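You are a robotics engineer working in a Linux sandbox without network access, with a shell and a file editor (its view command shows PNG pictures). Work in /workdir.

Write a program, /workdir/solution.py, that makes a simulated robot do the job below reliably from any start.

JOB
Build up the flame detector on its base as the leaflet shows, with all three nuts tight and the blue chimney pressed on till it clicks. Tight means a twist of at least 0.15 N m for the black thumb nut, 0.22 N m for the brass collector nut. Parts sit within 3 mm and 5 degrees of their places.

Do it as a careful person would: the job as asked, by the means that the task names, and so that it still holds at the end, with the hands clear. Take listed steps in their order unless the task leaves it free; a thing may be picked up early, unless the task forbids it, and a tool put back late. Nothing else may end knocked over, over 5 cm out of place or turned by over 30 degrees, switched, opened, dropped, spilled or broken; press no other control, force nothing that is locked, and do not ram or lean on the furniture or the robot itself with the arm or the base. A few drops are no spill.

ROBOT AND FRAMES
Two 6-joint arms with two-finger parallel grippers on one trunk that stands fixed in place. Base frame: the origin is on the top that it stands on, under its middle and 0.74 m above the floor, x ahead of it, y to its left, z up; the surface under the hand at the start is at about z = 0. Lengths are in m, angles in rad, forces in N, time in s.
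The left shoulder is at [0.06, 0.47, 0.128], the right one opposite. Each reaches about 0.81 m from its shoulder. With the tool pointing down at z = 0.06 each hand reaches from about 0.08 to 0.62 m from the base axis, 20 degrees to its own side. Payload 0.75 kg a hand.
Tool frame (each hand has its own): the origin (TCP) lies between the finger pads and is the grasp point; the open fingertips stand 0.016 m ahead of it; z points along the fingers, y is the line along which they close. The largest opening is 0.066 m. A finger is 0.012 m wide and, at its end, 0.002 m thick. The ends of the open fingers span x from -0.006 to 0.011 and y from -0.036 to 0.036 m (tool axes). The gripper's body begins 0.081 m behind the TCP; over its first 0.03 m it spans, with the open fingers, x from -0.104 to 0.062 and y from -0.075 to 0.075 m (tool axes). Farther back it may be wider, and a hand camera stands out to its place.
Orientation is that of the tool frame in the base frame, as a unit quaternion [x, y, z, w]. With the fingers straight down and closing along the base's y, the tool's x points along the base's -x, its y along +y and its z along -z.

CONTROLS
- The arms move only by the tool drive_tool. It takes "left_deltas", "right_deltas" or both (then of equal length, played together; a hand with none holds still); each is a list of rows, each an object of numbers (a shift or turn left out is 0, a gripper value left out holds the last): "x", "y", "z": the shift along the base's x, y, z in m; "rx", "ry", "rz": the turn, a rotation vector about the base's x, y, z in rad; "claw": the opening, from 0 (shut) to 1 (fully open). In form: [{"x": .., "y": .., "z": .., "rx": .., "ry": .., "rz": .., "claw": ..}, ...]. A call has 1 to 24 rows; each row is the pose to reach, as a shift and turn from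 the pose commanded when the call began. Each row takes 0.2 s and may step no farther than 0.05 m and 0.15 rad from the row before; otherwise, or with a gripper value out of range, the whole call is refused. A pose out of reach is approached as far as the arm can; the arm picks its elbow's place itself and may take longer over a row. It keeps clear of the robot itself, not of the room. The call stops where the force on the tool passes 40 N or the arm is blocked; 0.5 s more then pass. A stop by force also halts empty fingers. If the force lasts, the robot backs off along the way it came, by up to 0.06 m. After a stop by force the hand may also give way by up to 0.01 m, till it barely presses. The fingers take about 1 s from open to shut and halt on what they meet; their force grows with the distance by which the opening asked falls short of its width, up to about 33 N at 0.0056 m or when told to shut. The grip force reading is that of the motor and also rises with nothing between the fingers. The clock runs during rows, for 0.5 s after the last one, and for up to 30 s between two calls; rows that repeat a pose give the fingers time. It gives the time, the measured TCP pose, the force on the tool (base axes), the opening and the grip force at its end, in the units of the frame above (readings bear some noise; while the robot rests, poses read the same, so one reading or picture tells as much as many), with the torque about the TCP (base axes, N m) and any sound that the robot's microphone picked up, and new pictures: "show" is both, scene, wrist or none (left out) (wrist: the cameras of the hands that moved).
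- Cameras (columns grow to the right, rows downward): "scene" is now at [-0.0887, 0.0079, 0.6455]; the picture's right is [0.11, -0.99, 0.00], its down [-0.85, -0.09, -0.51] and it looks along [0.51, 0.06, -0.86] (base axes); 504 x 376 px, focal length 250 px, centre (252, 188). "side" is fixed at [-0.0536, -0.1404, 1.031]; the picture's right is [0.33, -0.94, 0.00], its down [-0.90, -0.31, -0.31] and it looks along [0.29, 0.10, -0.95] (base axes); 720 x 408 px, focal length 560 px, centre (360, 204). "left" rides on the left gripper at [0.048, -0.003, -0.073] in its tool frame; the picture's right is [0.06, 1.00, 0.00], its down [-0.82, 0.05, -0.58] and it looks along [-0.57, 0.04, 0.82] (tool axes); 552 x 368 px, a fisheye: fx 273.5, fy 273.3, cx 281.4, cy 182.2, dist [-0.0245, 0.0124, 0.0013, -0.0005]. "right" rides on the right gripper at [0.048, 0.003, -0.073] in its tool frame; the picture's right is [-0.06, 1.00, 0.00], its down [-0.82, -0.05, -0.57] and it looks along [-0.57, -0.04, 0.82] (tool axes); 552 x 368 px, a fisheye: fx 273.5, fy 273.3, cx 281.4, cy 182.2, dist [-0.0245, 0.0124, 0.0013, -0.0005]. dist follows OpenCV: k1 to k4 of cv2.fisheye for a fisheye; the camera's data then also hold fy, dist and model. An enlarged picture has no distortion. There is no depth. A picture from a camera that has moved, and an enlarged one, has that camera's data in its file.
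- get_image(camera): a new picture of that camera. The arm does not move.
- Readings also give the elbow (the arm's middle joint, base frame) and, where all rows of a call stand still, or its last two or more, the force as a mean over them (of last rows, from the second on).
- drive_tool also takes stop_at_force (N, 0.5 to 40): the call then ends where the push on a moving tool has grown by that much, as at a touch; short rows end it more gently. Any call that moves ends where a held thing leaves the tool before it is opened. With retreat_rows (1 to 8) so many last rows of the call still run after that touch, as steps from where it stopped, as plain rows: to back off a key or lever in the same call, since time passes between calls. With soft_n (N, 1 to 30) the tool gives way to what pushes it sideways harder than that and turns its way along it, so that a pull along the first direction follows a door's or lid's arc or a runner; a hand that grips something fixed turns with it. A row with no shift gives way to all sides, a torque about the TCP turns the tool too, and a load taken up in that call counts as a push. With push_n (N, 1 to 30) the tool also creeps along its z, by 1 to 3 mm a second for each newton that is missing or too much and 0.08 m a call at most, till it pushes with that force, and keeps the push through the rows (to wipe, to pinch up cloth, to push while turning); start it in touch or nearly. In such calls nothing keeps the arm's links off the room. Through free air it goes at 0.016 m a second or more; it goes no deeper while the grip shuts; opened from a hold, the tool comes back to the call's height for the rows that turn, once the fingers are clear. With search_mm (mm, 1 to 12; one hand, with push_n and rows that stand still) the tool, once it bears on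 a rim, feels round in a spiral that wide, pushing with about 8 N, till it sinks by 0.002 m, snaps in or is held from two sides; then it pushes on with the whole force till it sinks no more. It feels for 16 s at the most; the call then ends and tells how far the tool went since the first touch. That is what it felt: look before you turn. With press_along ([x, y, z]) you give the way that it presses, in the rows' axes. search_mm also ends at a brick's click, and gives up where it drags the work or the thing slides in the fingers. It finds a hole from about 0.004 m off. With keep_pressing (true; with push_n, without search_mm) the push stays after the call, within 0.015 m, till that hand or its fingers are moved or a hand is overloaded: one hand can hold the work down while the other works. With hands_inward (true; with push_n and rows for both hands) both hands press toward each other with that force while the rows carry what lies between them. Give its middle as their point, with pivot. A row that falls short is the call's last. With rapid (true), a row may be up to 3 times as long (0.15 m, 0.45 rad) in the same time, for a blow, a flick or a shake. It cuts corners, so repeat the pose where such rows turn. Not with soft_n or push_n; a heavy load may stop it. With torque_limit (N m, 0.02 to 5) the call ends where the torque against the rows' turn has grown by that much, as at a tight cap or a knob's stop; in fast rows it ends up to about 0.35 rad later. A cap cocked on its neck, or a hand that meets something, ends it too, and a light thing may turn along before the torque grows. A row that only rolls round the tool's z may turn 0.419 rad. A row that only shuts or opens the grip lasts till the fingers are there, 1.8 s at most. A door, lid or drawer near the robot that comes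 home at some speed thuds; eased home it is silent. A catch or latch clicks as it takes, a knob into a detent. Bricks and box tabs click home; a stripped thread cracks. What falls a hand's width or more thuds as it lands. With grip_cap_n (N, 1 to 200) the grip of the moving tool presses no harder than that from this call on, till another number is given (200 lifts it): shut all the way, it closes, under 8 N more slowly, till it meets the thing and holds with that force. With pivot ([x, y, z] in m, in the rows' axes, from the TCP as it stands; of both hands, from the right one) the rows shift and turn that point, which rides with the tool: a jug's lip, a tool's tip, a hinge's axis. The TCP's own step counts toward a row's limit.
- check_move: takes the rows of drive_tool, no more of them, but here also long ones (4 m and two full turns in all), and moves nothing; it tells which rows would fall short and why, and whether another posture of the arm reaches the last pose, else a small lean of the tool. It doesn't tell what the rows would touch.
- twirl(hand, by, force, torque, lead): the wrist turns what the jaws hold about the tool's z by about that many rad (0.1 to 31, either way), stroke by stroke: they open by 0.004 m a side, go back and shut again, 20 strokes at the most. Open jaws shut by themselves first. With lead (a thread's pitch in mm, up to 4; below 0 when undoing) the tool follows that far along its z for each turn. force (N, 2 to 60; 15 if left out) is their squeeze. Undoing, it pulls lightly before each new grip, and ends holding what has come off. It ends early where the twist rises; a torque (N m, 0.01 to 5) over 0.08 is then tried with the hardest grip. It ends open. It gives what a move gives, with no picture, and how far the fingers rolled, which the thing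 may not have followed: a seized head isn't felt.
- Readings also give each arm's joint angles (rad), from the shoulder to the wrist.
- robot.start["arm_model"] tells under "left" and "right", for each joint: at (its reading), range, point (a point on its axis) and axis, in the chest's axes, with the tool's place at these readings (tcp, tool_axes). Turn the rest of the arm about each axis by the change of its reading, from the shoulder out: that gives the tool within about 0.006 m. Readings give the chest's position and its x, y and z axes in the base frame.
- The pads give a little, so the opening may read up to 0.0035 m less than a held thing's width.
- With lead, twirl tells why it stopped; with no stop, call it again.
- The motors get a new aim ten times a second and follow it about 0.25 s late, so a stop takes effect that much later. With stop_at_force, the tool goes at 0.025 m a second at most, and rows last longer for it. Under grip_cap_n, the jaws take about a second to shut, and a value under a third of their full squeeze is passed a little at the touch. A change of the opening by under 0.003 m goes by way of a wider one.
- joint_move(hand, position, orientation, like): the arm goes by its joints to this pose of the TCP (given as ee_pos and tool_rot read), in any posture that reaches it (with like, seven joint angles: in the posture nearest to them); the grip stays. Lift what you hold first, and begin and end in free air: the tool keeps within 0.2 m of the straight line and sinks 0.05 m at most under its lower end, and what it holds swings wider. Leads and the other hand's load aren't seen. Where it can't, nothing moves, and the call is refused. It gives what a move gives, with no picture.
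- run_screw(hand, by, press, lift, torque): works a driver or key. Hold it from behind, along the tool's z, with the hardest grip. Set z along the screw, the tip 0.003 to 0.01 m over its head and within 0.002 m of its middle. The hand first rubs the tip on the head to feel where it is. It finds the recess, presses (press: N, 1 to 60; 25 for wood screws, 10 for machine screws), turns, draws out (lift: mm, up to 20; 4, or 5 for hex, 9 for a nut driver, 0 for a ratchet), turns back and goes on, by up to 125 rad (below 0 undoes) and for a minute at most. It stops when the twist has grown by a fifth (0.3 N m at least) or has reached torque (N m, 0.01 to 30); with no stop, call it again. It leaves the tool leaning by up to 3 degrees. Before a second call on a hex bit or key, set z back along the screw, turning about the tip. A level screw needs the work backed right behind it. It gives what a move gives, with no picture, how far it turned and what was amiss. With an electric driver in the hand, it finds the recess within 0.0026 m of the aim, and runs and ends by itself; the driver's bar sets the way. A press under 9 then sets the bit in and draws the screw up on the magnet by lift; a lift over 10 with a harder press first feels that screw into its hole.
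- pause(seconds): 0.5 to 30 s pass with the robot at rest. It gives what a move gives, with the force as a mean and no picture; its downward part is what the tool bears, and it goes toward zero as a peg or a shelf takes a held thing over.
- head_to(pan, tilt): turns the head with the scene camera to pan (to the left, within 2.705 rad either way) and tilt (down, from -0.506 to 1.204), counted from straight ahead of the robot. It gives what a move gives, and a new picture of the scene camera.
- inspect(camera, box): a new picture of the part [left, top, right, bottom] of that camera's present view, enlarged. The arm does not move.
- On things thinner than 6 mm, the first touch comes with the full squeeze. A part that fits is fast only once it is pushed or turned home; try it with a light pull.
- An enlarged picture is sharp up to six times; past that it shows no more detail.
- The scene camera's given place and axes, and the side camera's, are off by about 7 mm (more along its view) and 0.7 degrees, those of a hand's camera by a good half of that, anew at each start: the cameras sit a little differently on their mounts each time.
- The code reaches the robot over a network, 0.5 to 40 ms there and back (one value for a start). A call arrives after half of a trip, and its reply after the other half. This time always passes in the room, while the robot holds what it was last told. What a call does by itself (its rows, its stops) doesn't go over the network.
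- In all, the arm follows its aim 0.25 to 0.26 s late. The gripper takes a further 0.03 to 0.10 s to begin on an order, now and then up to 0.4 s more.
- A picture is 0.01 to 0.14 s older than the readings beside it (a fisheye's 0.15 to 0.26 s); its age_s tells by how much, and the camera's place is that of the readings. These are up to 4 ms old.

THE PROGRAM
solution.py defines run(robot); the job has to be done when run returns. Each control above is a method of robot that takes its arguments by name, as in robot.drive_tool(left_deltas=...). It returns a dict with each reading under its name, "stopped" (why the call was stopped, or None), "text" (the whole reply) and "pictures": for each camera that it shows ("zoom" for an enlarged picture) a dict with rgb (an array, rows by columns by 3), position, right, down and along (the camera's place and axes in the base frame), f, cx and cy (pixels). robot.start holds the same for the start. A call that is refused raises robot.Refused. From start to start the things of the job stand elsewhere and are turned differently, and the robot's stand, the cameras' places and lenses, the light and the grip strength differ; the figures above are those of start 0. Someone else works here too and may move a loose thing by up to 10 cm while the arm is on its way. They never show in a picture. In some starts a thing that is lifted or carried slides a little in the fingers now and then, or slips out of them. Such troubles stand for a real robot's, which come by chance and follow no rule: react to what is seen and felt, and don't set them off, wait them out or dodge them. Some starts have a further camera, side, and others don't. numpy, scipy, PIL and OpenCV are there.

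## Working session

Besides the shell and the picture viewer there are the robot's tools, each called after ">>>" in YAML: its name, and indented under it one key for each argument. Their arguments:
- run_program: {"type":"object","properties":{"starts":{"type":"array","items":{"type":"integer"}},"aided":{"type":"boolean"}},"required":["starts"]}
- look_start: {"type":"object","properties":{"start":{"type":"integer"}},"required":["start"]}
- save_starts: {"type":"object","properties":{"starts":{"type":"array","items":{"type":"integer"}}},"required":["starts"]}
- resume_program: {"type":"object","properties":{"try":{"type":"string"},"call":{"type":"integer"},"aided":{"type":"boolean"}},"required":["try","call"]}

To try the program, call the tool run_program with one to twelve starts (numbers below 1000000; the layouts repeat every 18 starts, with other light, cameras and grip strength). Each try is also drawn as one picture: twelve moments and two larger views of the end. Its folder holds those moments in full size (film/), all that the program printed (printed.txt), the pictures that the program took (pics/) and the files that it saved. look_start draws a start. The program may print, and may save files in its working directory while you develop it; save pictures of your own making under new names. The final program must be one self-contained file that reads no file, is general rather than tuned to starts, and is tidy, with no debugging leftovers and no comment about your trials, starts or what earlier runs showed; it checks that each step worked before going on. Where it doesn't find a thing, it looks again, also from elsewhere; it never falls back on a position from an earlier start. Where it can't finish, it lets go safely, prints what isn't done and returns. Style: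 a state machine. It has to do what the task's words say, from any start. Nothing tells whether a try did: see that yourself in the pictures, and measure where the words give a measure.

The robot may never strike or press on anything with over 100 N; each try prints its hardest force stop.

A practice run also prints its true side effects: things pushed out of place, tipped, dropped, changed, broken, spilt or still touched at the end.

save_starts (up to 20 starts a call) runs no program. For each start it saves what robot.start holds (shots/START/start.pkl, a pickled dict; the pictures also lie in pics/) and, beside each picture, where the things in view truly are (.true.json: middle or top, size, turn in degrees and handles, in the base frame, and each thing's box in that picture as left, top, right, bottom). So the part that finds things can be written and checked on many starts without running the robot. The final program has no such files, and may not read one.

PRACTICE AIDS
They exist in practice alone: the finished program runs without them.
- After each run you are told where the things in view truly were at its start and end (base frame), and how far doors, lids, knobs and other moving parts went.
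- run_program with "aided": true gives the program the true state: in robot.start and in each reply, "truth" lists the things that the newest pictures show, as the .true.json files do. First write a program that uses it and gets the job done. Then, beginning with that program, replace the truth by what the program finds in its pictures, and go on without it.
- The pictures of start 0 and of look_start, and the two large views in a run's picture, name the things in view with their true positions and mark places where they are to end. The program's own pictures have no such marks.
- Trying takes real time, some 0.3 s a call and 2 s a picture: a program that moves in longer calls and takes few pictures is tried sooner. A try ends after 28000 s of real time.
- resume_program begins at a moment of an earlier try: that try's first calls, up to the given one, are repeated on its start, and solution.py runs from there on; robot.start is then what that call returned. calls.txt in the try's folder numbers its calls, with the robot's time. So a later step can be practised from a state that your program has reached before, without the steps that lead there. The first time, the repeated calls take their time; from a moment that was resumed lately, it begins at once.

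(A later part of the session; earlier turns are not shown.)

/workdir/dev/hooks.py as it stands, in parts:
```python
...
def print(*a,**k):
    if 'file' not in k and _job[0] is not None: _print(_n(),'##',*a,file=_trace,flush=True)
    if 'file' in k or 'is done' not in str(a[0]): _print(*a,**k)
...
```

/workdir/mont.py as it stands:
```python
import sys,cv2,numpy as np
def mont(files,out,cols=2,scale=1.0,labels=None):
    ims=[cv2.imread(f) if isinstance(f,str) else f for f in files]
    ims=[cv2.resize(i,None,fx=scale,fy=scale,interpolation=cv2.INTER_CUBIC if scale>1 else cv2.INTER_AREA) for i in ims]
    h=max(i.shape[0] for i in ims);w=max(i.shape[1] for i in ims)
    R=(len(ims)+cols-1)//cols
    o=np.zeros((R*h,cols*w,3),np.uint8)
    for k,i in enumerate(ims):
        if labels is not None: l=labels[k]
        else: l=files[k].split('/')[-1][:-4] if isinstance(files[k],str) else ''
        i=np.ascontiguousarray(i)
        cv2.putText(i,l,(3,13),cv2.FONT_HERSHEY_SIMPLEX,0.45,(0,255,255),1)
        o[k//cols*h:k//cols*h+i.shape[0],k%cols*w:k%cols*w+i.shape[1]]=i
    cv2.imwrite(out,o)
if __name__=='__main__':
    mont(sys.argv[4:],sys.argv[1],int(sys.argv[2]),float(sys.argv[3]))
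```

```bash
cd /workdir; ls runs/023_start130/film; python3 mont.py /tmp/m.png 4 0.5 $(for s in 121 122 123 124 125 126 127 128 129 130; do ls runs/023_start$s/film/* | tail -1; done); cat dev/sheet.py; cat dev/calls.py | head -30; for s in 121 126 129 130; do echo $s; grep head_to runs/023_start$s/calls.txt; ls runs/023_start$s/pics | grep scene.png | tr '\n' ' '; done
```

```text
00_0s.png
01_36s.png
02_97s.png
03_144s.png
04_244s.png
05_333s.png
06_513s.png
07_738s.png
08_916s.png
09_1081s.png
10_1331s.png
11_1505s.png
import cv2,numpy as np,sys,glob,os
run,a,b=sys.argv[1],int(sys.argv[2]),int(sys.argv[3]); step=int(sys.argv[4]) if len(sys.argv)>4 else 1; S=int(os.environ.get('S',240)); C=1920//S
fs=sorted((int(os.path.basename(f).split('_')[0]),f) for f in glob.glob(f'/workdir/runs/{run}/pics/*_zoom.png')); ims=[]
for i,f in [x for x in fs if a<=x[0]<=b][::step]:
    im=cv2.resize(cv2.imread(f),(S,S),interpolation=cv2.INTER_AREA); cv2.putText(im,str(i),(4,18),0,0.6,(0,255,255),2); ims.append(im)
ims+=[ims[0]*0]*(-len(ims)%C); cv2.imwrite('/tmp/m.png',np.vstack([np.hstack(ims[i:i+C]) for i in range(0,len(ims),C)])); print(len(ims))
"""calls.py run from to [rows] : the drives of a run"""
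import pickle,sys,numpy as np
np.set_printoptions(precision=3,suppress=True,linewidth=200)
L=pickle.load(open(f'/workdir/runs/{sys.argv[1]}/log.pkl','rb'))
for i in range(int(sys.argv[2]),int(sys.argv[3])+1):
    n,k,r=L[i]
    if n=='inspect': continue
    side='left' if 'left_deltas' in k or k.get('hand')=='left' else 'right'
    ex=[l[:170] for l in r.get('text','').split('\n') if l.strip() and not l.startswith(('left_','right_','chest','head','t:','left joints','right joints','stops so'))]
    print(i,n,side,len(k.get(side+'_deltas',[])),r.get('t'),r.get(side+'_ee_pos'),r.get(side+'_joint angles'),r.get(side+'_contact_force'),ex)
    if len(sys.argv)>4 and str(i) in sys.argv[4:]:
        for row in k[side+'_deltas']: print('    ',np.array(list(row.values())))
121
3 11.0 s head_to
489 1165.6 s head_to
000_scene.png 004_scene.png 542_scene.png 126
4 11.4 s head_to
000_scene.png 005_scene.png 129
4 11.6 s head_to
437 956.2 s head_to
000_scene.png 005_scene.png 487_scene.png 130
4 11.7 s head_to
138 294.2 s head_to
000_scene.png 005_scene.png 168_scene.png 
```

View /tmp/m.png

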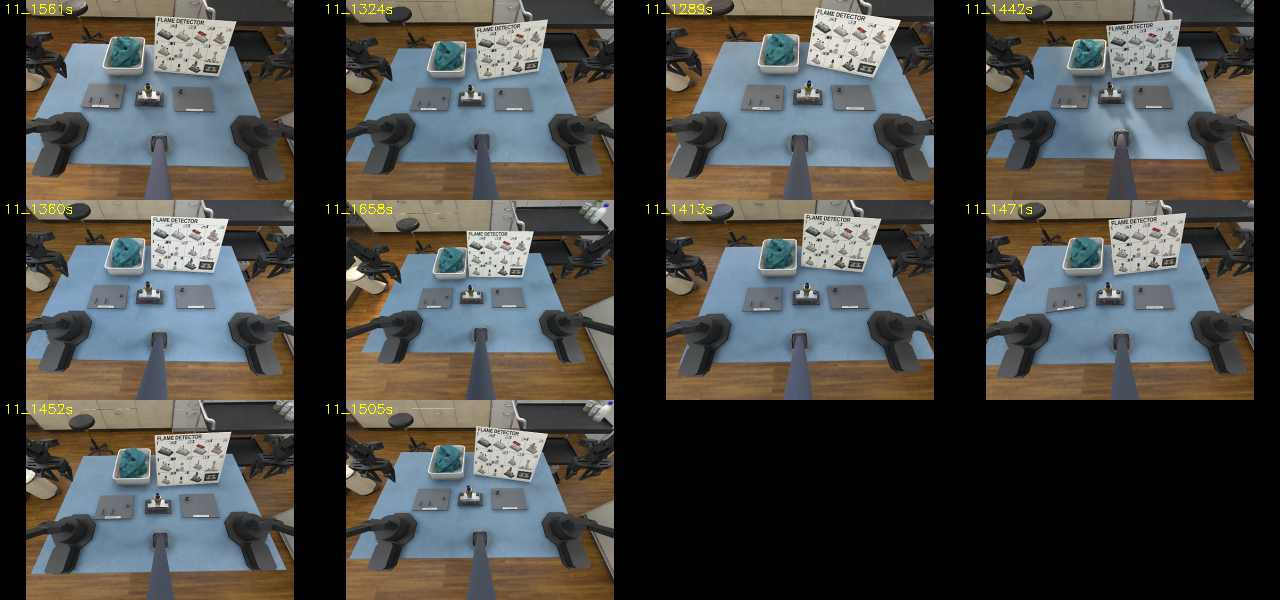

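```bash
cd /workdir; cat src/d_arm.py
```

```text
# ---------------------------------------------------------------------------
# An arm with its gripper and hand camera
# ---------------------------------------------------------------------------

FULL_OPENING = 66 * MM
FINGERTIP = 16 * MM
DOWN = np.diag([-1.0, 1.0, -1.0])
ROW_NAMES = ("x", "y", "z", "rx", "ry", "rz")
JOINT_RANGES = np.array([(-2.9, 2.9), (-1.5, 1.35), (0.4, 2.75), (-1.7, 1.7), (0.25, 2.1), (-2.9, 2.9)])
JOINT_PLAY = np.array([0.022, 0.045, 0.025, 0.025, 0.025, 0.03])
SHOULDER_PLAY = np.array([0, 0.028, 0, 0, 0, 0])
SHOULDER_LAG = 0.034
SLACK = 15 * MM
STRIDE = 30 * MM
ROLL_STIFFNESS = 6.8

# Sections of a finger in the tool frame (mm): z, least and greatest x, inner and outer y from the pad.
FINGER = np.array([(16, -1.6, 8.4, 0, 1.6), (-10, -10.8, 13.5, 2.5, 13.3),
                   (-50, -25, 22, 6, 32), (-81, -25, 22, 6, 32)])


def fingers(opening):
    """Both fingers in the tool frame: their ends with edges, the rest as a screen."""
    solids = []
    for side in (-1, 1):
        end, middle, root = [[(x, side * (y + opening / 2 / MM), z) for y in (y0, y1) for x in (x1, x0)]
                             for z, x0, x1, y0, y1 in FINGER[:3]]
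        solids += [Hull(end + middle, [(0, 1), (0, 2), (1, 5), (2, 6)]), Hull(middle + root)]
    return Body(*solids)


@lru_cache(None)
def hand_points(opening):
    """Points on the gripper's outside, in the tool frame."""
    points = [grid(np.linspace(-104, 62, 12), np.linspace(-75, 75, 11), [-81]),
              grid(np.linspace(-104, 62, 7), np.linspace(-75, 75, 7), [-115]),
              grid([35, 48, 62], [-20, 0, 20], [-68]), grid([-45, 0, 45], [-45, 0, 45], [-150, -200])]
    for z in (16, 13, 10, 6, 2, -3, -10, -18, -28, -39, -52, -66):
        x0, x1, y0, y1 = [np.interp(-z, -FINGER[:, 0], FINGER[:, k]) for k in range(1, 5)]
        across = np.linspace(y0, y1, 3) + opening / 2 / MM
        points.append(grid(np.linspace(x0, x1, 5), np.r_[across, -across], [z]))
    return np.vstack(points) * MM


class Setback(Exception):
    """A step cannot go on as it was begun."""


class Arm:
    """Poses are those of the true tool: the joint readings corrected by the estimated offsets."""

    def __init__(self, robot, side, sounds):
        self.robot, self.side, self.sounds = robot, side, sounds
        model = robot.start["arm_model"][side]
        shoulder, elbow, wrist, tcp = np.array([model["point"][k] for k in (1, 3, 5)] + [model["tcp"]])
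        self.shoulder = shoulder + robot.start["chest position"]
        self.lengths = np.linalg.norm([elbow - shoulder, wrist - elbow, tcp - wrist], axis=1)
        self.offsets = np.zeros(6)
        self.link = np.zeros(3)     # the shift from its frame, while it watches, to the other arm's
        self.note(robot.start)
        self.command = self.forward(self.q)
        self.lens = robot.start["pictures"][side]
        self.mount = inv(self.tool) @ camera_pose(self.lens)

    def forward(self, q):
        upper, fore = about_z(q[0]) @ about_y(q[1]), about_z(q[0]) @ about_y(q[1] + q[2])
        R = fore @ about_z(q[3]) @ about_y(q[4]) @ about_z(q[5])
        return pose(self.shoulder + np.array([upper[:, 2], fore[:, 2], R[:, 2]]).T @ self.lengths, R)

    def joints(self, T):
        upper, fore, hand = self.lengths
        w = T[:3, 3] - hand * T[:3, 2] - self.shoulder
        bend = np.arccos(np.clip((w @ w - upper ** 2 - fore ** 2) / (2 * upper * fore), -1, 1))
        lean = np.arctan2(np.hypot(w[0], w[1]), w[2]) - np.arctan2(fore * np.sin(bend), upper + fore * np.cos(bend))
        R = (about_z(heading(w)) @ about_y(lean + bend)).T @ T[:3, :3]
        return np.array([heading(w), lean, bend, heading(R[:, 2]), np.arctan2(np.hypot(R[0, 2], R[1, 2]), R[2, 2]),
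                         np.arctan2(R[2, 1], -R[2, 0])])

    def leeway(self, q):
        """How far (rad) this posture keeps the joints from the ends of their useful ranges."""
        return min((q - self.offsets - JOINT_RANGES[:, 0]).min(), (JOINT_RANGES[:, 1] - q + self.offsets).min())

    def outward(self, point):
        return heading(point - self.shoulder)

    def note(self, reply):
        def reading(name):
            return reply[f"{self.side}_{name}"]
        self.q = self.joints(pose(reading("ee_pos"), Rotation.from_quat(reading("tool_rot")).as_matrix()))
        self.opening, self.squeeze = reading("grip_width"), reading("grip_force")
        self.joint_angles = reading("joint angles")
        self.force, self.torque = np.array(reading("contact_force")), np.array(reading("ft_torque"))
        self.sounds.extend(re.findall("snap|click|pop", str(reply.get("heard"))))

    @property
    def tool(self):
        return self.forward(self.q + self.offsets)

    def deltas(self, steps, openings=None):
        """The rows of a call: steps from the present pose, with one opening for all or one for each."""
        rows = [dict(zip(ROW_NAMES, map(float, step))) for step in steps]
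        if openings is not None:
            claws = np.broadcast_to(np.clip(np.array(openings) / FULL_OPENING, 0, 1), len(rows))
            rows = [dict(row, claw=float(claw)) for row, claw in zip(rows, claws)]
        return {f"{self.side}_deltas": rows}

    def drive(self, steps, openings=None, **options):
        reply = self.robot.drive_tool(**self.deltas(steps, openings), **options)
        self.note(reply)
        self.command = nudged(self.command, steps[-1])
        if reply["stopped"] or askew(self.command, self.forward(self.q)) > 6 * DEG:
            self.command = self.forward(self.q)
        if reply["stopped"] and "left the tool" in reply["stopped"]:
            raise Setback("the part slipped out of the fingers")
        return reply

    def line(self, start, goal, pace=STRIDE):
        """Postures along a straight line, with the wrist turning the way its joints allow."""
        q0, q1, shift = self.joints(start), self.joints(goal), (goal - start)[:3, 3]
        count = int(length(shift) / pace) + 1
        while True:
            poses = [pose(start[:3, 3] + share * shift, self.forward(q0 + share * (q1 - q0))[:3, :3])
                     for share in np.linspace(0, 1, count + 1)]
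            if max(askew(a, b) for a, b in zip(poses, poses[1:])) < 0.12:
                return [self.joints(T) for T in poses[1:]]
            count += 1 + count // 5

    def through(self, poses):
        """Postures from here through these poses, with a short rest at each."""
        postures = []
        for start, goal in zip([self.tool, *poses], poses):
            postures += self.line(start, goal) + [self.joints(goal)]
        return postures

    def steps(self, postures):
        return [gap(self.forward(self.q), self.forward(q - self.offsets)) for q in postures]

    def may_pass(self, poses):
        """Whether the robot, which keeps clear of its own body, would let the hand go through these poses."""
        postures = self.through(poses)
        postures = [postures[k] for k in np.linspace(0, len(postures) - 1, 24).astype(int)]
        return "robot's body" not in self.robot.check_move(**self.deltas(self.steps(postures)))["text"]

    def play(self, postures, opening=None):
        """Moves through free air along these postures, in as many calls as it takes. A call ends at a posture that is
        out of reach; a few such are left out."""
        misses = 0
        while postures and misses < 4:
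            count = len(postures) % 22 or 22
            batch = self.line(self.tool, self.forward(postures[0]), 45 * MM) + postures[1:count]
            reply = self.drive(self.steps(batch[:24]), opening)
            if reply["stopped"]:
                raise Setback(f"the {self.side} arm was stopped on its way")
            short = re.search(r"out of reach\D*(\d+)", reply["text"])
            postures = batch[int(short[1]) + 1 if short else 24:] + postures[count:]
            misses += bool(short)

    def run_up(self, goal):
        """The joint offsets from which every joint meets the goal as it will go on moving on the way down."""
        onward = self.joints(shifted(goal, -2 * MM * Z)) - self.joints(goal)
        moves = np.abs(onward) > 2e-4
        return -np.where(moves, np.sign(onward), 0.8) * np.maximum(np.abs(onward) * 8, JOINT_PLAY)

    def droop(self, goal):
        """How far below the goal the hand may come to rest: the shoulder lags where it has to lift on the way down."""
        return SHOULDER_LAG * length((goal[:3, 3] - self.shoulder)[:2]) * (self.run_up(goal)[1] > 0)

    def approach(self, goal, via=(), straight=0.0, opening=None):
        """Comes down to the goal, the last stretch straight, with the friction and play of all joints taken up."""
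        above = shifted(goal, straight * Z)
        q, back = self.joints(above), self.run_up(above)
        if straight and not via:
            via = [shifted(self.tool, (straight + SLACK) * Z)]
        postures = self.through([*via, self.forward(q + back)]) + [q + share * back for share in (0.7, 0.4, 0.15)]
        self.play(postures + self.line(above, goal, 8 * MM) + [self.joints(goal)] * 2, opening)

    def settle(self, goal, within, tries, straight=0.0, point=np.zeros(3)):
        """Repeats the approach until this point of the tool rests at its goal; each try allows a little more.
        A small miss is partly chance, so only a part of it is made up for."""
        for attempt in range(tries):
            step = gap(self.tool, goal)
            self.approach(nudged(self.tool, step * (0.6 if length(step[:3]) < 2.5 * MM else 1)), straight=straight)
            miss = apply(goal, point) - apply(self.tool, point)
            if self.force[2] > 7:
                raise Setback(f"the {self.side} hand has come down on something")
            if length(miss[:2]) < within * (1 + 0.15 * attempt) and abs(miss[2]) < 2.5 * MM \
                    and askew(self.tool, goal) < 1.2 * DEG:
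                return
        if length(miss[:2]) > 3 * MM or abs(miss[2]) > 6 * MM:
            raise Setback(f"the {self.side} hand does not get to its place")

    def push(self, shift, force):
        """Moves straight on by this shift, or until the hand meets this force."""
        count = int(np.clip(length(shift) / MM, 2, 22))
        steps = [np.r_[shift * min(k, count) / count, 0, 0, 0] for k in range(1, count + 2)]
        return self.drive(steps, stop_at_force=force)

    def ease(self, height):
        """Takes back some of a push down, so that the hand no longer presses or creeps on."""
        self.drive([np.r_[height * Z, 0, 0, 0]] * 2)

    def rise(self, height, way=Z):
        """Lifts the hand straight. The shoulder takes up its play first, or the other joints would swing the hand."""
        origin = self.forward(self.q)
        shares = np.linspace(0, 1, min(int(height / (8 * MM)) + 2, 22))
        postures = [self.joints(shifted(origin, way * height * share)) - SHOULDER_PLAY for share in (*shares, 1)]
        self.drive([gap(origin, self.forward(q)) for q in postures])

    def pin_command(self):
        """Commands the pose that is read. A stop leaves the command unknown, and a roll must be about its very axis."""
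        T = self.forward(self.q)
        with suppress(self.robot.Refused):
            self.note(self.robot.joint_move(hand=self.side, position=T[:3, 3].tolist(), like=list(self.joint_angles),
                                            orientation=Rotation.from_matrix(T[:3, :3]).as_quat().tolist()))
            self.command = T

    def roll(self, strokes, force=200, sink=0.0):
        """Rolls the wrist alone. For each (opening, angle from here) the fingers are set, then the hand rolls there.
        Gives the twist against a forward roll at the end, from the motors' torque and from the wrist's lag."""
        axis, here, steps, openings = self.command[:3, 2], 0.0, [], []
        for opening, turn in strokes:
            turns = np.linspace(here, turn, int(np.ceil(abs(turn - here) / 0.41)) + 1)
            steps += [np.r_[axis * sink * (len(steps) + k > 0), axis * a] for k, a in enumerate(turns)]
            openings += [opening] * len(turns)
            here = turn
        if self.drive(steps + steps[-1:] * 2, openings + openings[-1:] * 2, grip_cap_n=force)["stopped"]:
            raise Setback("the hand was stopped while it turned")
        return 0.35 * -self.torque @ axis + 0.65 * ROLL_STIFFNESS * (self.joints(self.command) - self.q)[5]

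    def grip(self, opening, force=200):
        self.drive(np.zeros((2, 6)), opening, grip_cap_n=force)

    def look(self, points, margin):
        """An enlarged picture of the hand camera round these points."""
        camera = self.tool @ self.mount
        local = apply(inv(camera), points)
        off_axis = np.arctan2(np.hypot(local[:, 0], local[:, 1]), local[:, 2])
        bent = off_axis * np.polyval([*self.lens["dist"][::-1], 1], off_axis ** 2)
        pixels = self.lens["f"] * (bent / np.hypot(local[:, 0], local[:, 1]))[:, None] * local[:, :2]
        pixels += self.lens["cx"], self.lens["cy"]
        margin *= self.lens["f"] / np.linalg.norm(local, axis=1).mean()
        size = np.array(self.lens["rgb"].shape[1::-1])
        low, high = np.clip(pixels.min(0) - margin, 0, size), np.clip(pixels.max(0) + margin, 0, size)
        half = np.clip((high - low) / 2, 35, 180)
        centre = np.clip((low + high) / 2, half, size - half)
        reply = self.robot.inspect(camera=self.side, box=[int(v) for v in (*(centre - half), *(centre + half))])
        return View(reply["pictures"]["zoom"], camera)

    def hand(self, opening=None):
        return fingers(self.opening if opening is None else opening), self.tool

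    def find_fingers(self):
        """Corrects the camera's place on the hand by where it sees the fingertips."""
        body, T = self.hand()
        view = self.look(apply(T, grid([-0.02, 0.015], [-0.6 * self.opening, 0.6 * self.opening], [0.01])), 8 * MM)
        found = locate(view, body, nearer_and_farther(view, T, (0.9, 0.95, 1, 1.05, 1.1)), 14 * MM,
                       Belief(6 * MM, 0.1 * DEG), peaks=1)
        if found.support > 0.6:
            self.mount = inv(found.T) @ view.T
        return found.support > 0.6
```

```bash
cd /workdir; export OMP_NUM_THREADS=1; OUT=/tmp/a.png timeout 300 python3 dev/t_ph.py 023_start121:4:0 023_start121:542:8 023_start129:5:0 023_start129:487:8 & OUT=/tmp/b.png timeout 300 python3 dev/t_ph.py 023_start130:5:0 023_start130:168:3; wait; S=160 python3 dev/sheet.py 023_start126 30 999; cp /tmp/m.png /tmp/c.png
```

```text
023_start130:5:0 missing []
   detector housing     [338.3 280.8  27.4] 0.57 to backdrop 23 then 23
023_start121:4:0 missing []
   detector housing     [342.4 334.5  37.9] 0.61 to backdrop 23 then 23
023_start130:168:3 missing []
023_start121:542:8 missing []
   brass collector nut  [ 391.5 -296.1   17.2] 0.30 to backdrop -22 then 25
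023_start129:5:0 missing []
023_start129:487:8 missing []
336
```

View /tmp/a.png

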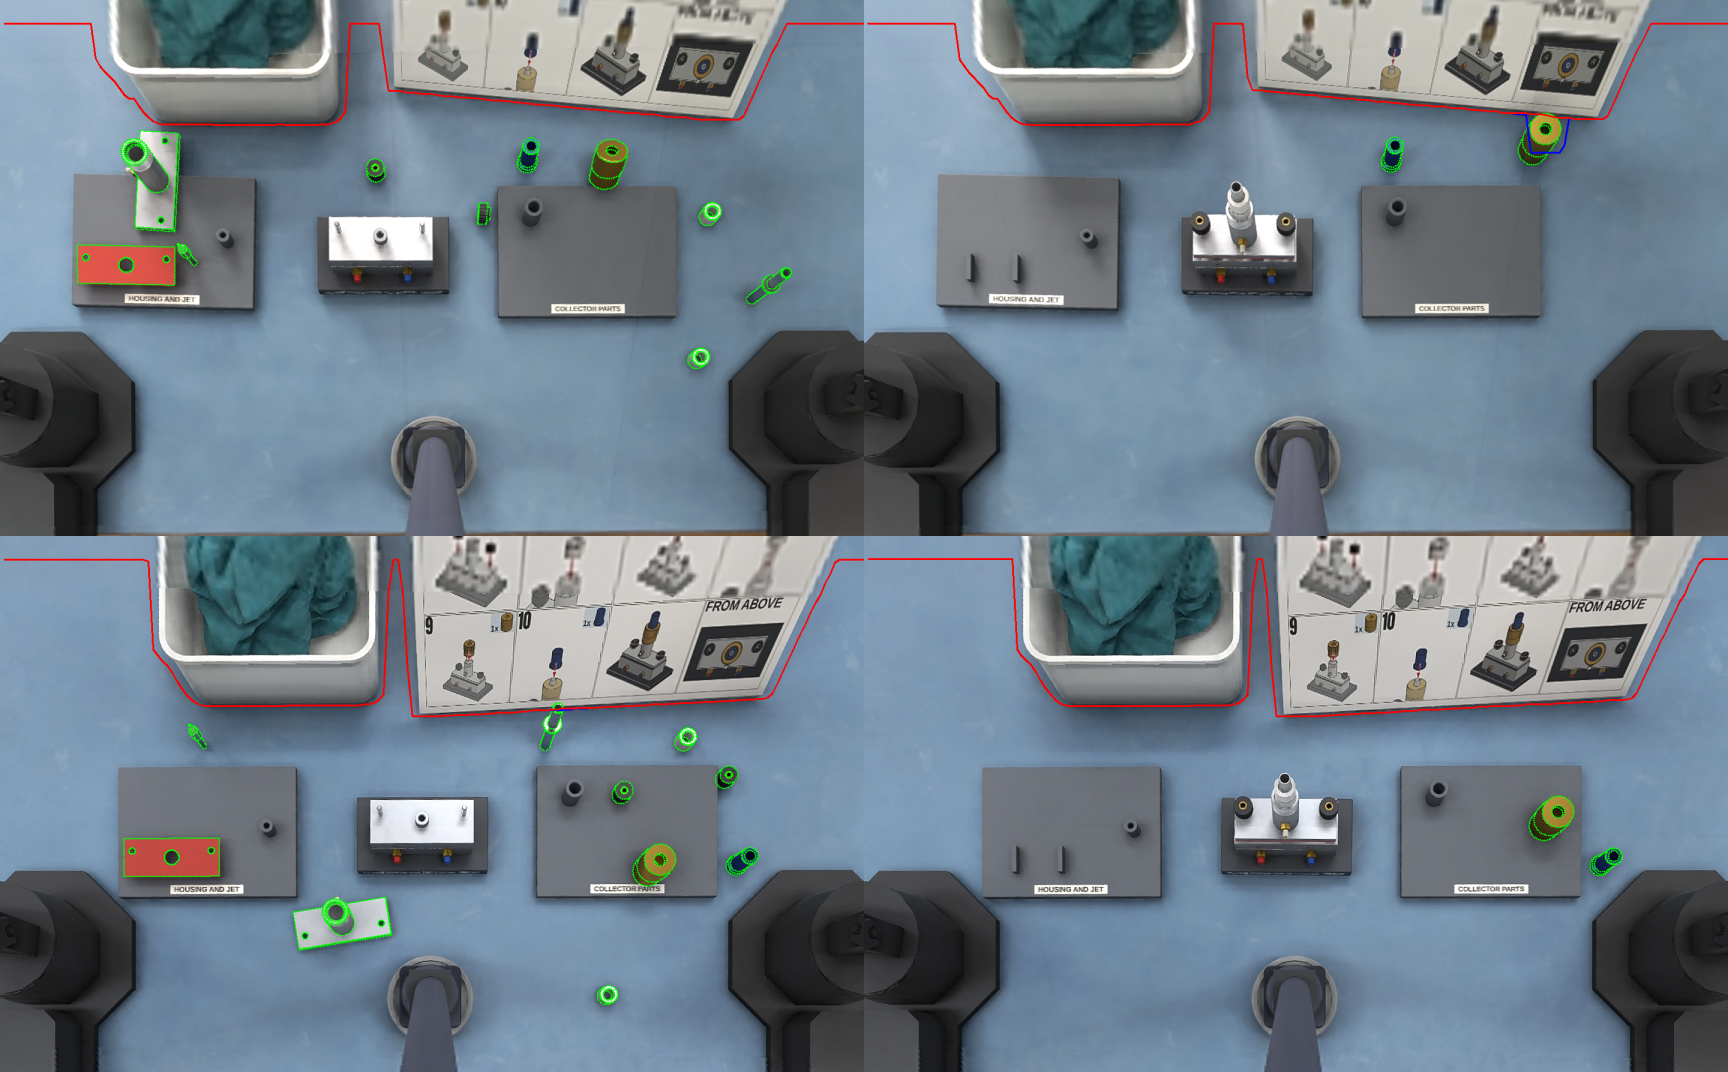

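View /tmp/b.png

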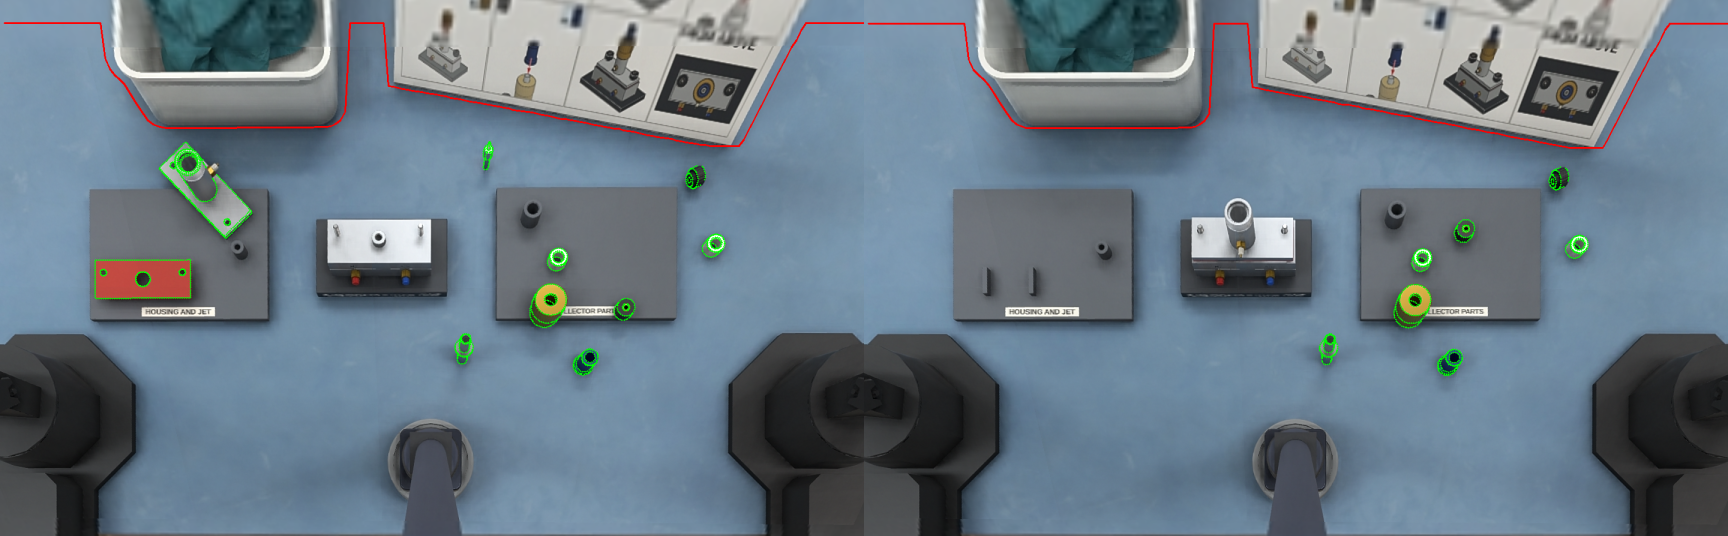

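View /tmp/c.png

```text
read_image /tmp/c.png failed: ret.returncode=1, ret.stderr=b'convert: the picture is 1920x4480 pixels; each side may be at most 4096\n'
```

```bash
cd /workdir; S=128 python3 dev/sheet.py 023_start126 150 999; python3 - <<'E'
import re
for s in range(121,131):
    L=[l.split() for l in open(f'/workdir/runs/023_start{s}/calls.txt')]
    out=[]; run=[]
    for a,b in zip(L,L[1:]):
        if b[3]=='drive_tool': run.append((int(b[0]),float(b[1])-float(a[1])))
        else:
            if len(run)>14: out.append(f'{run[0][0]}:{len(run)}({sum(d<2.2 for _,d in run)})')
            run=[]
    print(s,out)
L=[l.split() for l in open(f'/workdir/runs/023_start130/calls.txt')]
run=[]
for a,b in zip(L,L[1:]):
    if b[3]=='drive_tool': run.append(round(float(b[1])-float(a[1]),1))
    else:
        if len(run)>14: print(b[0],run)
        run=[]
E
cat dev/t_twist.py | head -50
```

```text
285
121 ['171:46(7)', '293:47(10)', '546:22(13)', '616:27(14)']
122 ['165:59(22)', '267:74(43)', '502:20(11)', '541:27(16)']
123 ['166:51(16)', '262:53(16)', '468:23(13)', '565:23(13)']
124 ['166:52(12)', '269:64(27)', '497:25(12)', '614:28(19)']
125 ['162:54(15)', '265:76(44)', '508:19(10)', '581:31(19)']
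126 ['172:52(16)', '277:53(18)', '496:20(10)', '786:27(16)']
127 ['185:54(19)', '289:47(13)', '503:23(12)', '605:25(12)']
128 ['186:73(39)', '309:51(16)', '537:26(12)', '610:28(15)']
129 ['165:50(13)', '263:47(12)', '490:24(15)', '670:23(14)']
130 ['191:73(39)', '335:56(19)', '565:22(10)', '606:25(15)']
264 [2.2, 2.3, 2.3, 2.4, 3.5, 1.5, 1.6, 3.1, 1.5, 3.4, 1.5, 4.2, 1.5, 3.5, 1.6, 3.3, 1.5, 3.4, 1.5, 3.3, 1.6, 4.1, 1.6, 3.7, 1.6, 4.3, 1.6, 3.7, 1.5, 3.8, 1.5, 3.4, 1.5, 3.3, 1.5, 3.4, 1.5, 3.3, 1.6, 3.3, 1.5, 3.8, 1.5, 3.8, 1.5, 3.4, 1.5, 3.3, 1.6, 3.3, 1.5, 3.4, 1.5, 3.7, 1.6, 3.7, 1.6, 3.7, 1.6, 3.7, 1.5, 4.2, 2.9, 1.4, 1.3, 1.3, 1.4, 1.3, 1.3, 1.4, 1.9, 1.9, 2.4]
391 [2.1, 2.2, 2.1, 2.1, 2.2, 3.5, 1.5, 1.6, 3.1, 3.8, 3.3, 3.3, 3.4, 3.3, 3.3, 3.4, 3.7, 3.4, 3.3, 3.3, 3.3, 3.4, 3.3, 3.3, 3.4, 3.3, 3.3, 3.4, 3.3, 3.3, 3.4, 4.5, 3.3, 3.4, 3.3, 3.3, 3.4, 3.3, 3.5, 3.4, 2.7, 1.3, 1.4, 1.3, 1.3, 1.4, 1.3, 1.3, 1.3, 1.4, 1.3, 1.3, 1.4, 1.1, 1.9, 2.4]
587 [2.2, 2.3, 4.9, 2.2, 1.9, 4.1, 2.3, 1.7, 4.9, 1.8, 1.7, 4.5, 1.8, 1.7, 4.7, 1.8, 1.7, 1.1, 2.2, 2.3, 3.9, 4.9]
631 [2.2, 2.3, 5.1, 2.4, 1.9, 4.1, 1.8, 1.7, 4.7, 1.7, 1.8, 4.9, 1.8, 1.7, 5.0, 2.2, 3.1, 1.4, 1.3, 1.3, 1.4, 1.3, 1.1, 1.9, 2.4]
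import pickle,sys,re,numpy as np
np.set_printoptions(precision=2,suppress=True,linewidth=250)
for run in sys.argv[1:]:
    L=pickle.load(open(f'/workdir/runs/{run}/log.pkl','rb')); seq=[]
    for l in open(f'/workdir/runs/{run}/trace.txt'):
        m=re.match(r'(\d+) +roll (.*?) M (\S+) w (\S+).* g (\d+).*TRUE \[.* (\S+) *\] yaw (\S+)',l)
        if m:
            i=int(m[1]); n,k,r=L[i]; s='left' if 'left_deltas' in k else 'right'; st=eval(m[2]); q=r[s+'_joint angles'][6]*(1 if s=='right' else -1)
            seq.append((i,st[-1][1] if abs(np.linalg.norm([k[s+'_deltas'][-1][a] for a in('rx','ry','rz')]))<1e-9 else np.sign(st[-1][1])*np.linalg.norm([k[s+'_deltas'][-1][a] for a in('rx','ry','rz')]),q,float(m[3]),float(m[4]),int(m[5]),int(m[7]),len(st)))
        if 'tighten' in l:
            cmd=np.cumsum([x[1] for x in seq]); lag=cmd-np.array([x[2] for x in seq]); lag-=lag[:2].mean(); M=np.array([x[3] for x in seq]); n=[k for k,x in enumerate(seq) if x[7]==2][-1]
            if 'True' in l and float(re.search(r'\[.* (\S+) *\] yaw',prev)[1].rstrip(']'))%38<11:
                print(run,s,seq[-1][0],'g',seq[-1][5]); a=max(n-3,0)
                print('  lag',(lag[a:]*1000).round().astype(int)); print('  M  ',(M[a:]*100).round().astype(int)); print('  yaw',np.array([x[6] for x in seq[a:]])%360)
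                print('  fit',np.polyfit(lag,M,1),'res %.3f'%np.std(M-np.polyval(np.polyfit(lag,M,1),lag)))
        if '==' in l: seq=[]
        prev=l
```

View /tmp/m.png

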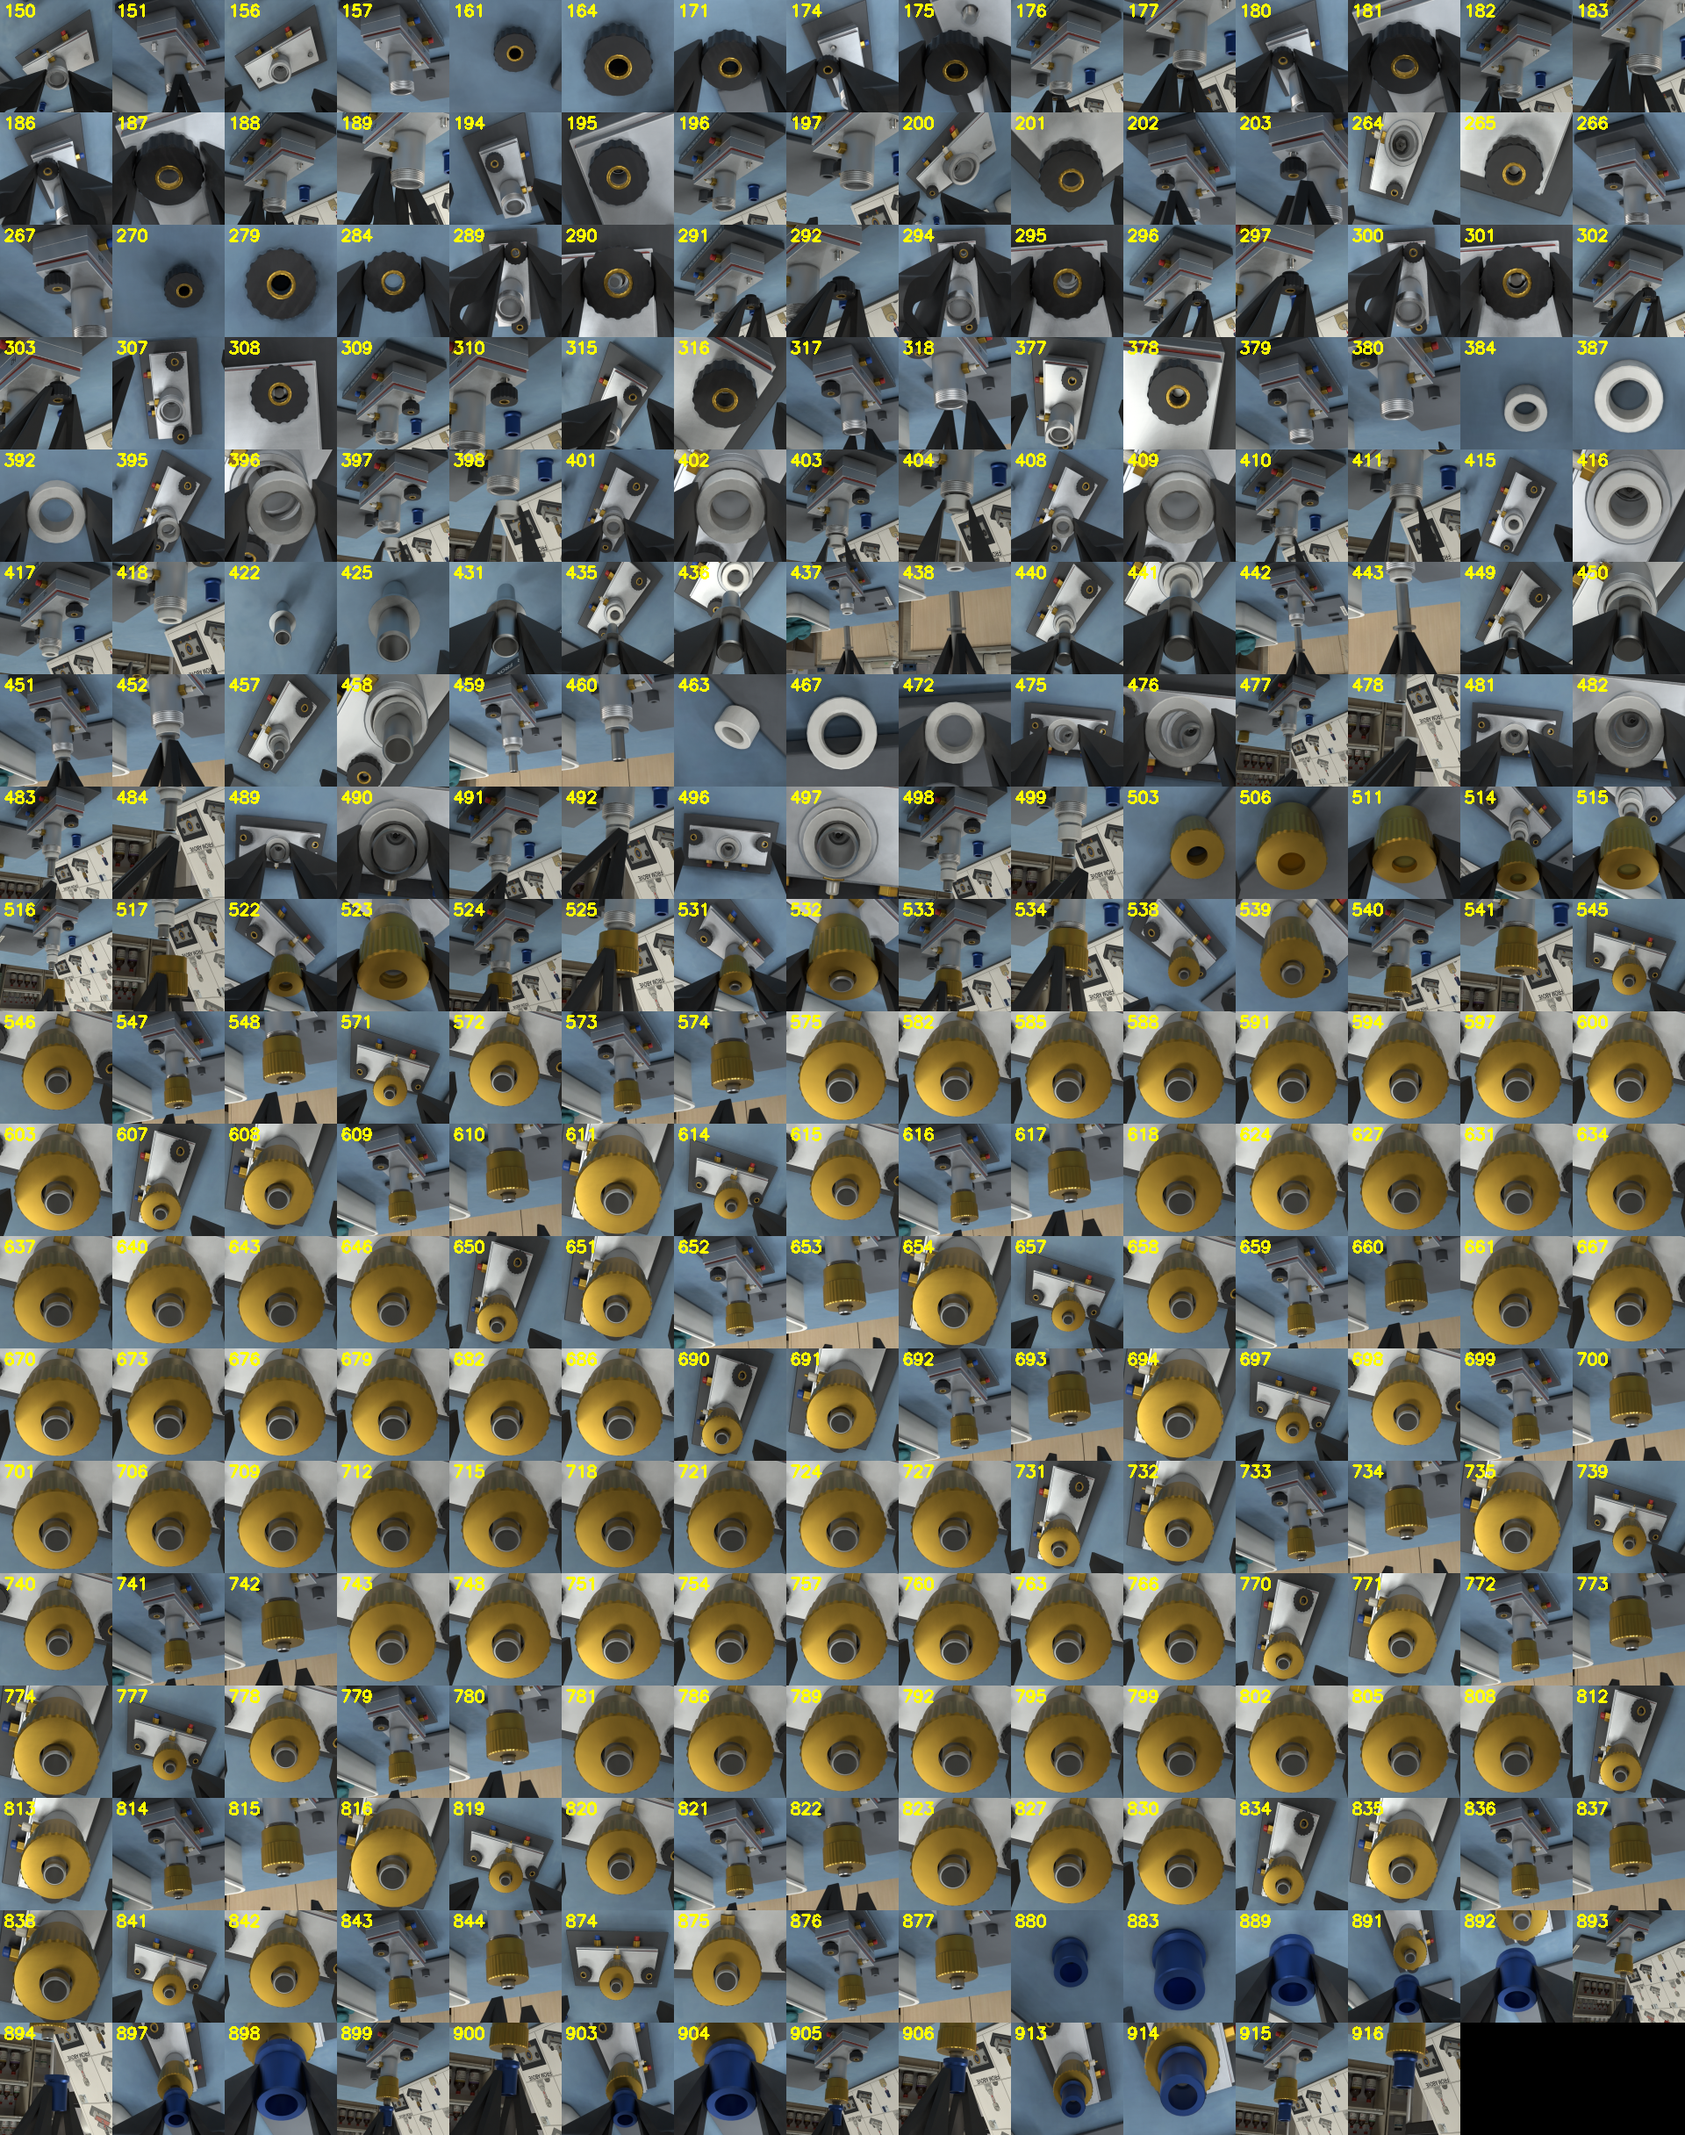

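```bash
cd /workdir; python3 - <<'E'
import cv2,numpy as np,glob,os
S=100;C=19
for name,ss in (('a',range(121,126)),('b',range(126,131))):
    rows=[]
    for s in ss:
        fs={int(os.path.basename(f).split('_')[0]):f for f in glob.glob(f'runs/023_start{s}/pics/*_zoom.png')}
        one=[i for i in sorted(fs) if i-1 not in fs and i+1 not in fs and i>40]
        keep=[i for i in one if not (i>500 and sum(i+d in fs for d in (-3,3,-4,4,-6,6))>=2)]
        ims=[]
        for i in keep:
            im=cv2.resize(cv2.imread(fs[i]),(S,S),interpolation=cv2.INTER_AREA); cv2.putText(im,f'{s}:{i}',(2,12),0,0.4,(0,255,255),1); ims.append(im)
        ims+=[ims[0]*0]*(-len(ims)%C); rows+=[np.hstack(ims[i:i+C]) for i in range(0,len(ims),C)]
    cv2.imwrite(f'/tmp/{name}.png',np.vstack(rows))
E
cmp solution.py dev/solution_023.py && cmp solution.py runs/023_start130/solution.py && echo same; sed -n 1,24p solution.py; grep -n -i -E "open\(|pickle|imwrite|imread|truth|debug|trial|todo|start [0-9]|earlier run" solution.py; grep -n "#" solution.py | grep -v -- "-----" ; grep -n "print(" solution.py
```

```text
same
"""Builds up the flame detector on its base, in the order of the leaflet.

The head's camera finds the base and the loose parts by fitting models of them to the edges in its pictures. For each
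step one hand takes the part, while both hands' cameras guide it to its place and then check how it sits. Nuts are
turned down stroke by stroke until their twist is felt; the collector tube is centred before its nut clamps it. The
chimney is pressed until it clicks. The state machine is the class Job, at the end.
"""

import re
from contextlib import suppress
from copy import copy
from functools import lru_cache
from itertools import chain

import cv2
import numpy as np
from scipy.linalg import block_diag
from scipy.ndimage import median_filter
from scipy.optimize import least_squares
from scipy.spatial import ConvexHull, KDTree
from scipy.spatial.transform import Rotation

MM = 0.001
DEG = np.pi / 180
29:# Poses (4 x 4 matrices)
129:# Solids: each gives the edges that an eye would see, what it hides and how far points are from it
317:# The things of the job (mm; each stands on its origin with z up, as it is fitted)
342:# Colours, as ranges of three logarithms: brightness against the picture's usual, red to green, and green to blue.
478:# Fitting solids to the edges in a picture
773:# An arm with its gripper and hand camera
788:# Sections of a finger in the tool frame (mm): z, least and greatest x, inner and outer y from the pad.
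830:        self.link = np.zeros(3)     # the shift from its frame, while it watches, to the other arm's
1035:# What stands on the table, and planning the hands' poses among it
1212:        self.failures = []      # (arm, tool pose, cost) of grasps that have failed
1383:# Finding the things on the table
1625:# The job as a state machine: each state is a method that gives the next one
1657:        self.base = None            # the base as the working arm last saw it
1658:        self.thing = None           # the part in work
1659:        self.held = None            # its pose in the tool, while it is held
1660:        self.tries = 0              # how often it has been brought over its place with this grasp
1661:        self.surplus = 0.0          # the sum of the twists felt on it beyond what is asked
1662:        self.fast = False           # whether it has been tightened
1663:        self.in_line = False        # whether the tube has been centred in the brass nut
1664:        self.presses = 0            # how often the chimney has been pressed on
1799:            self.in_line = True     # the chimney was fast after all, its click unheard
1688:                print(f"Step {min(len(self.world.fitted) + 1, len(STEPS))}: {trouble}.")
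1772:        print(f"No {kind.name} is to be seen.")
1876:            print(f"The {kind.name} is not in its place.")
1884:            print(f"Step {len(world.fitted)} is done: the {kind.name} is in its place.")
1890:        print(f"The {kind.name} does not sit right.")
1987:        print("The flame detector is built up.")
1991:        print("Not done:", ", ".join(step.kind.name for step in STEPS[len(self.world.fitted):]))
2146:            print(f"The {self.thing.kind.name} is tight, at {twists[-1]:.2f} N m.")
```

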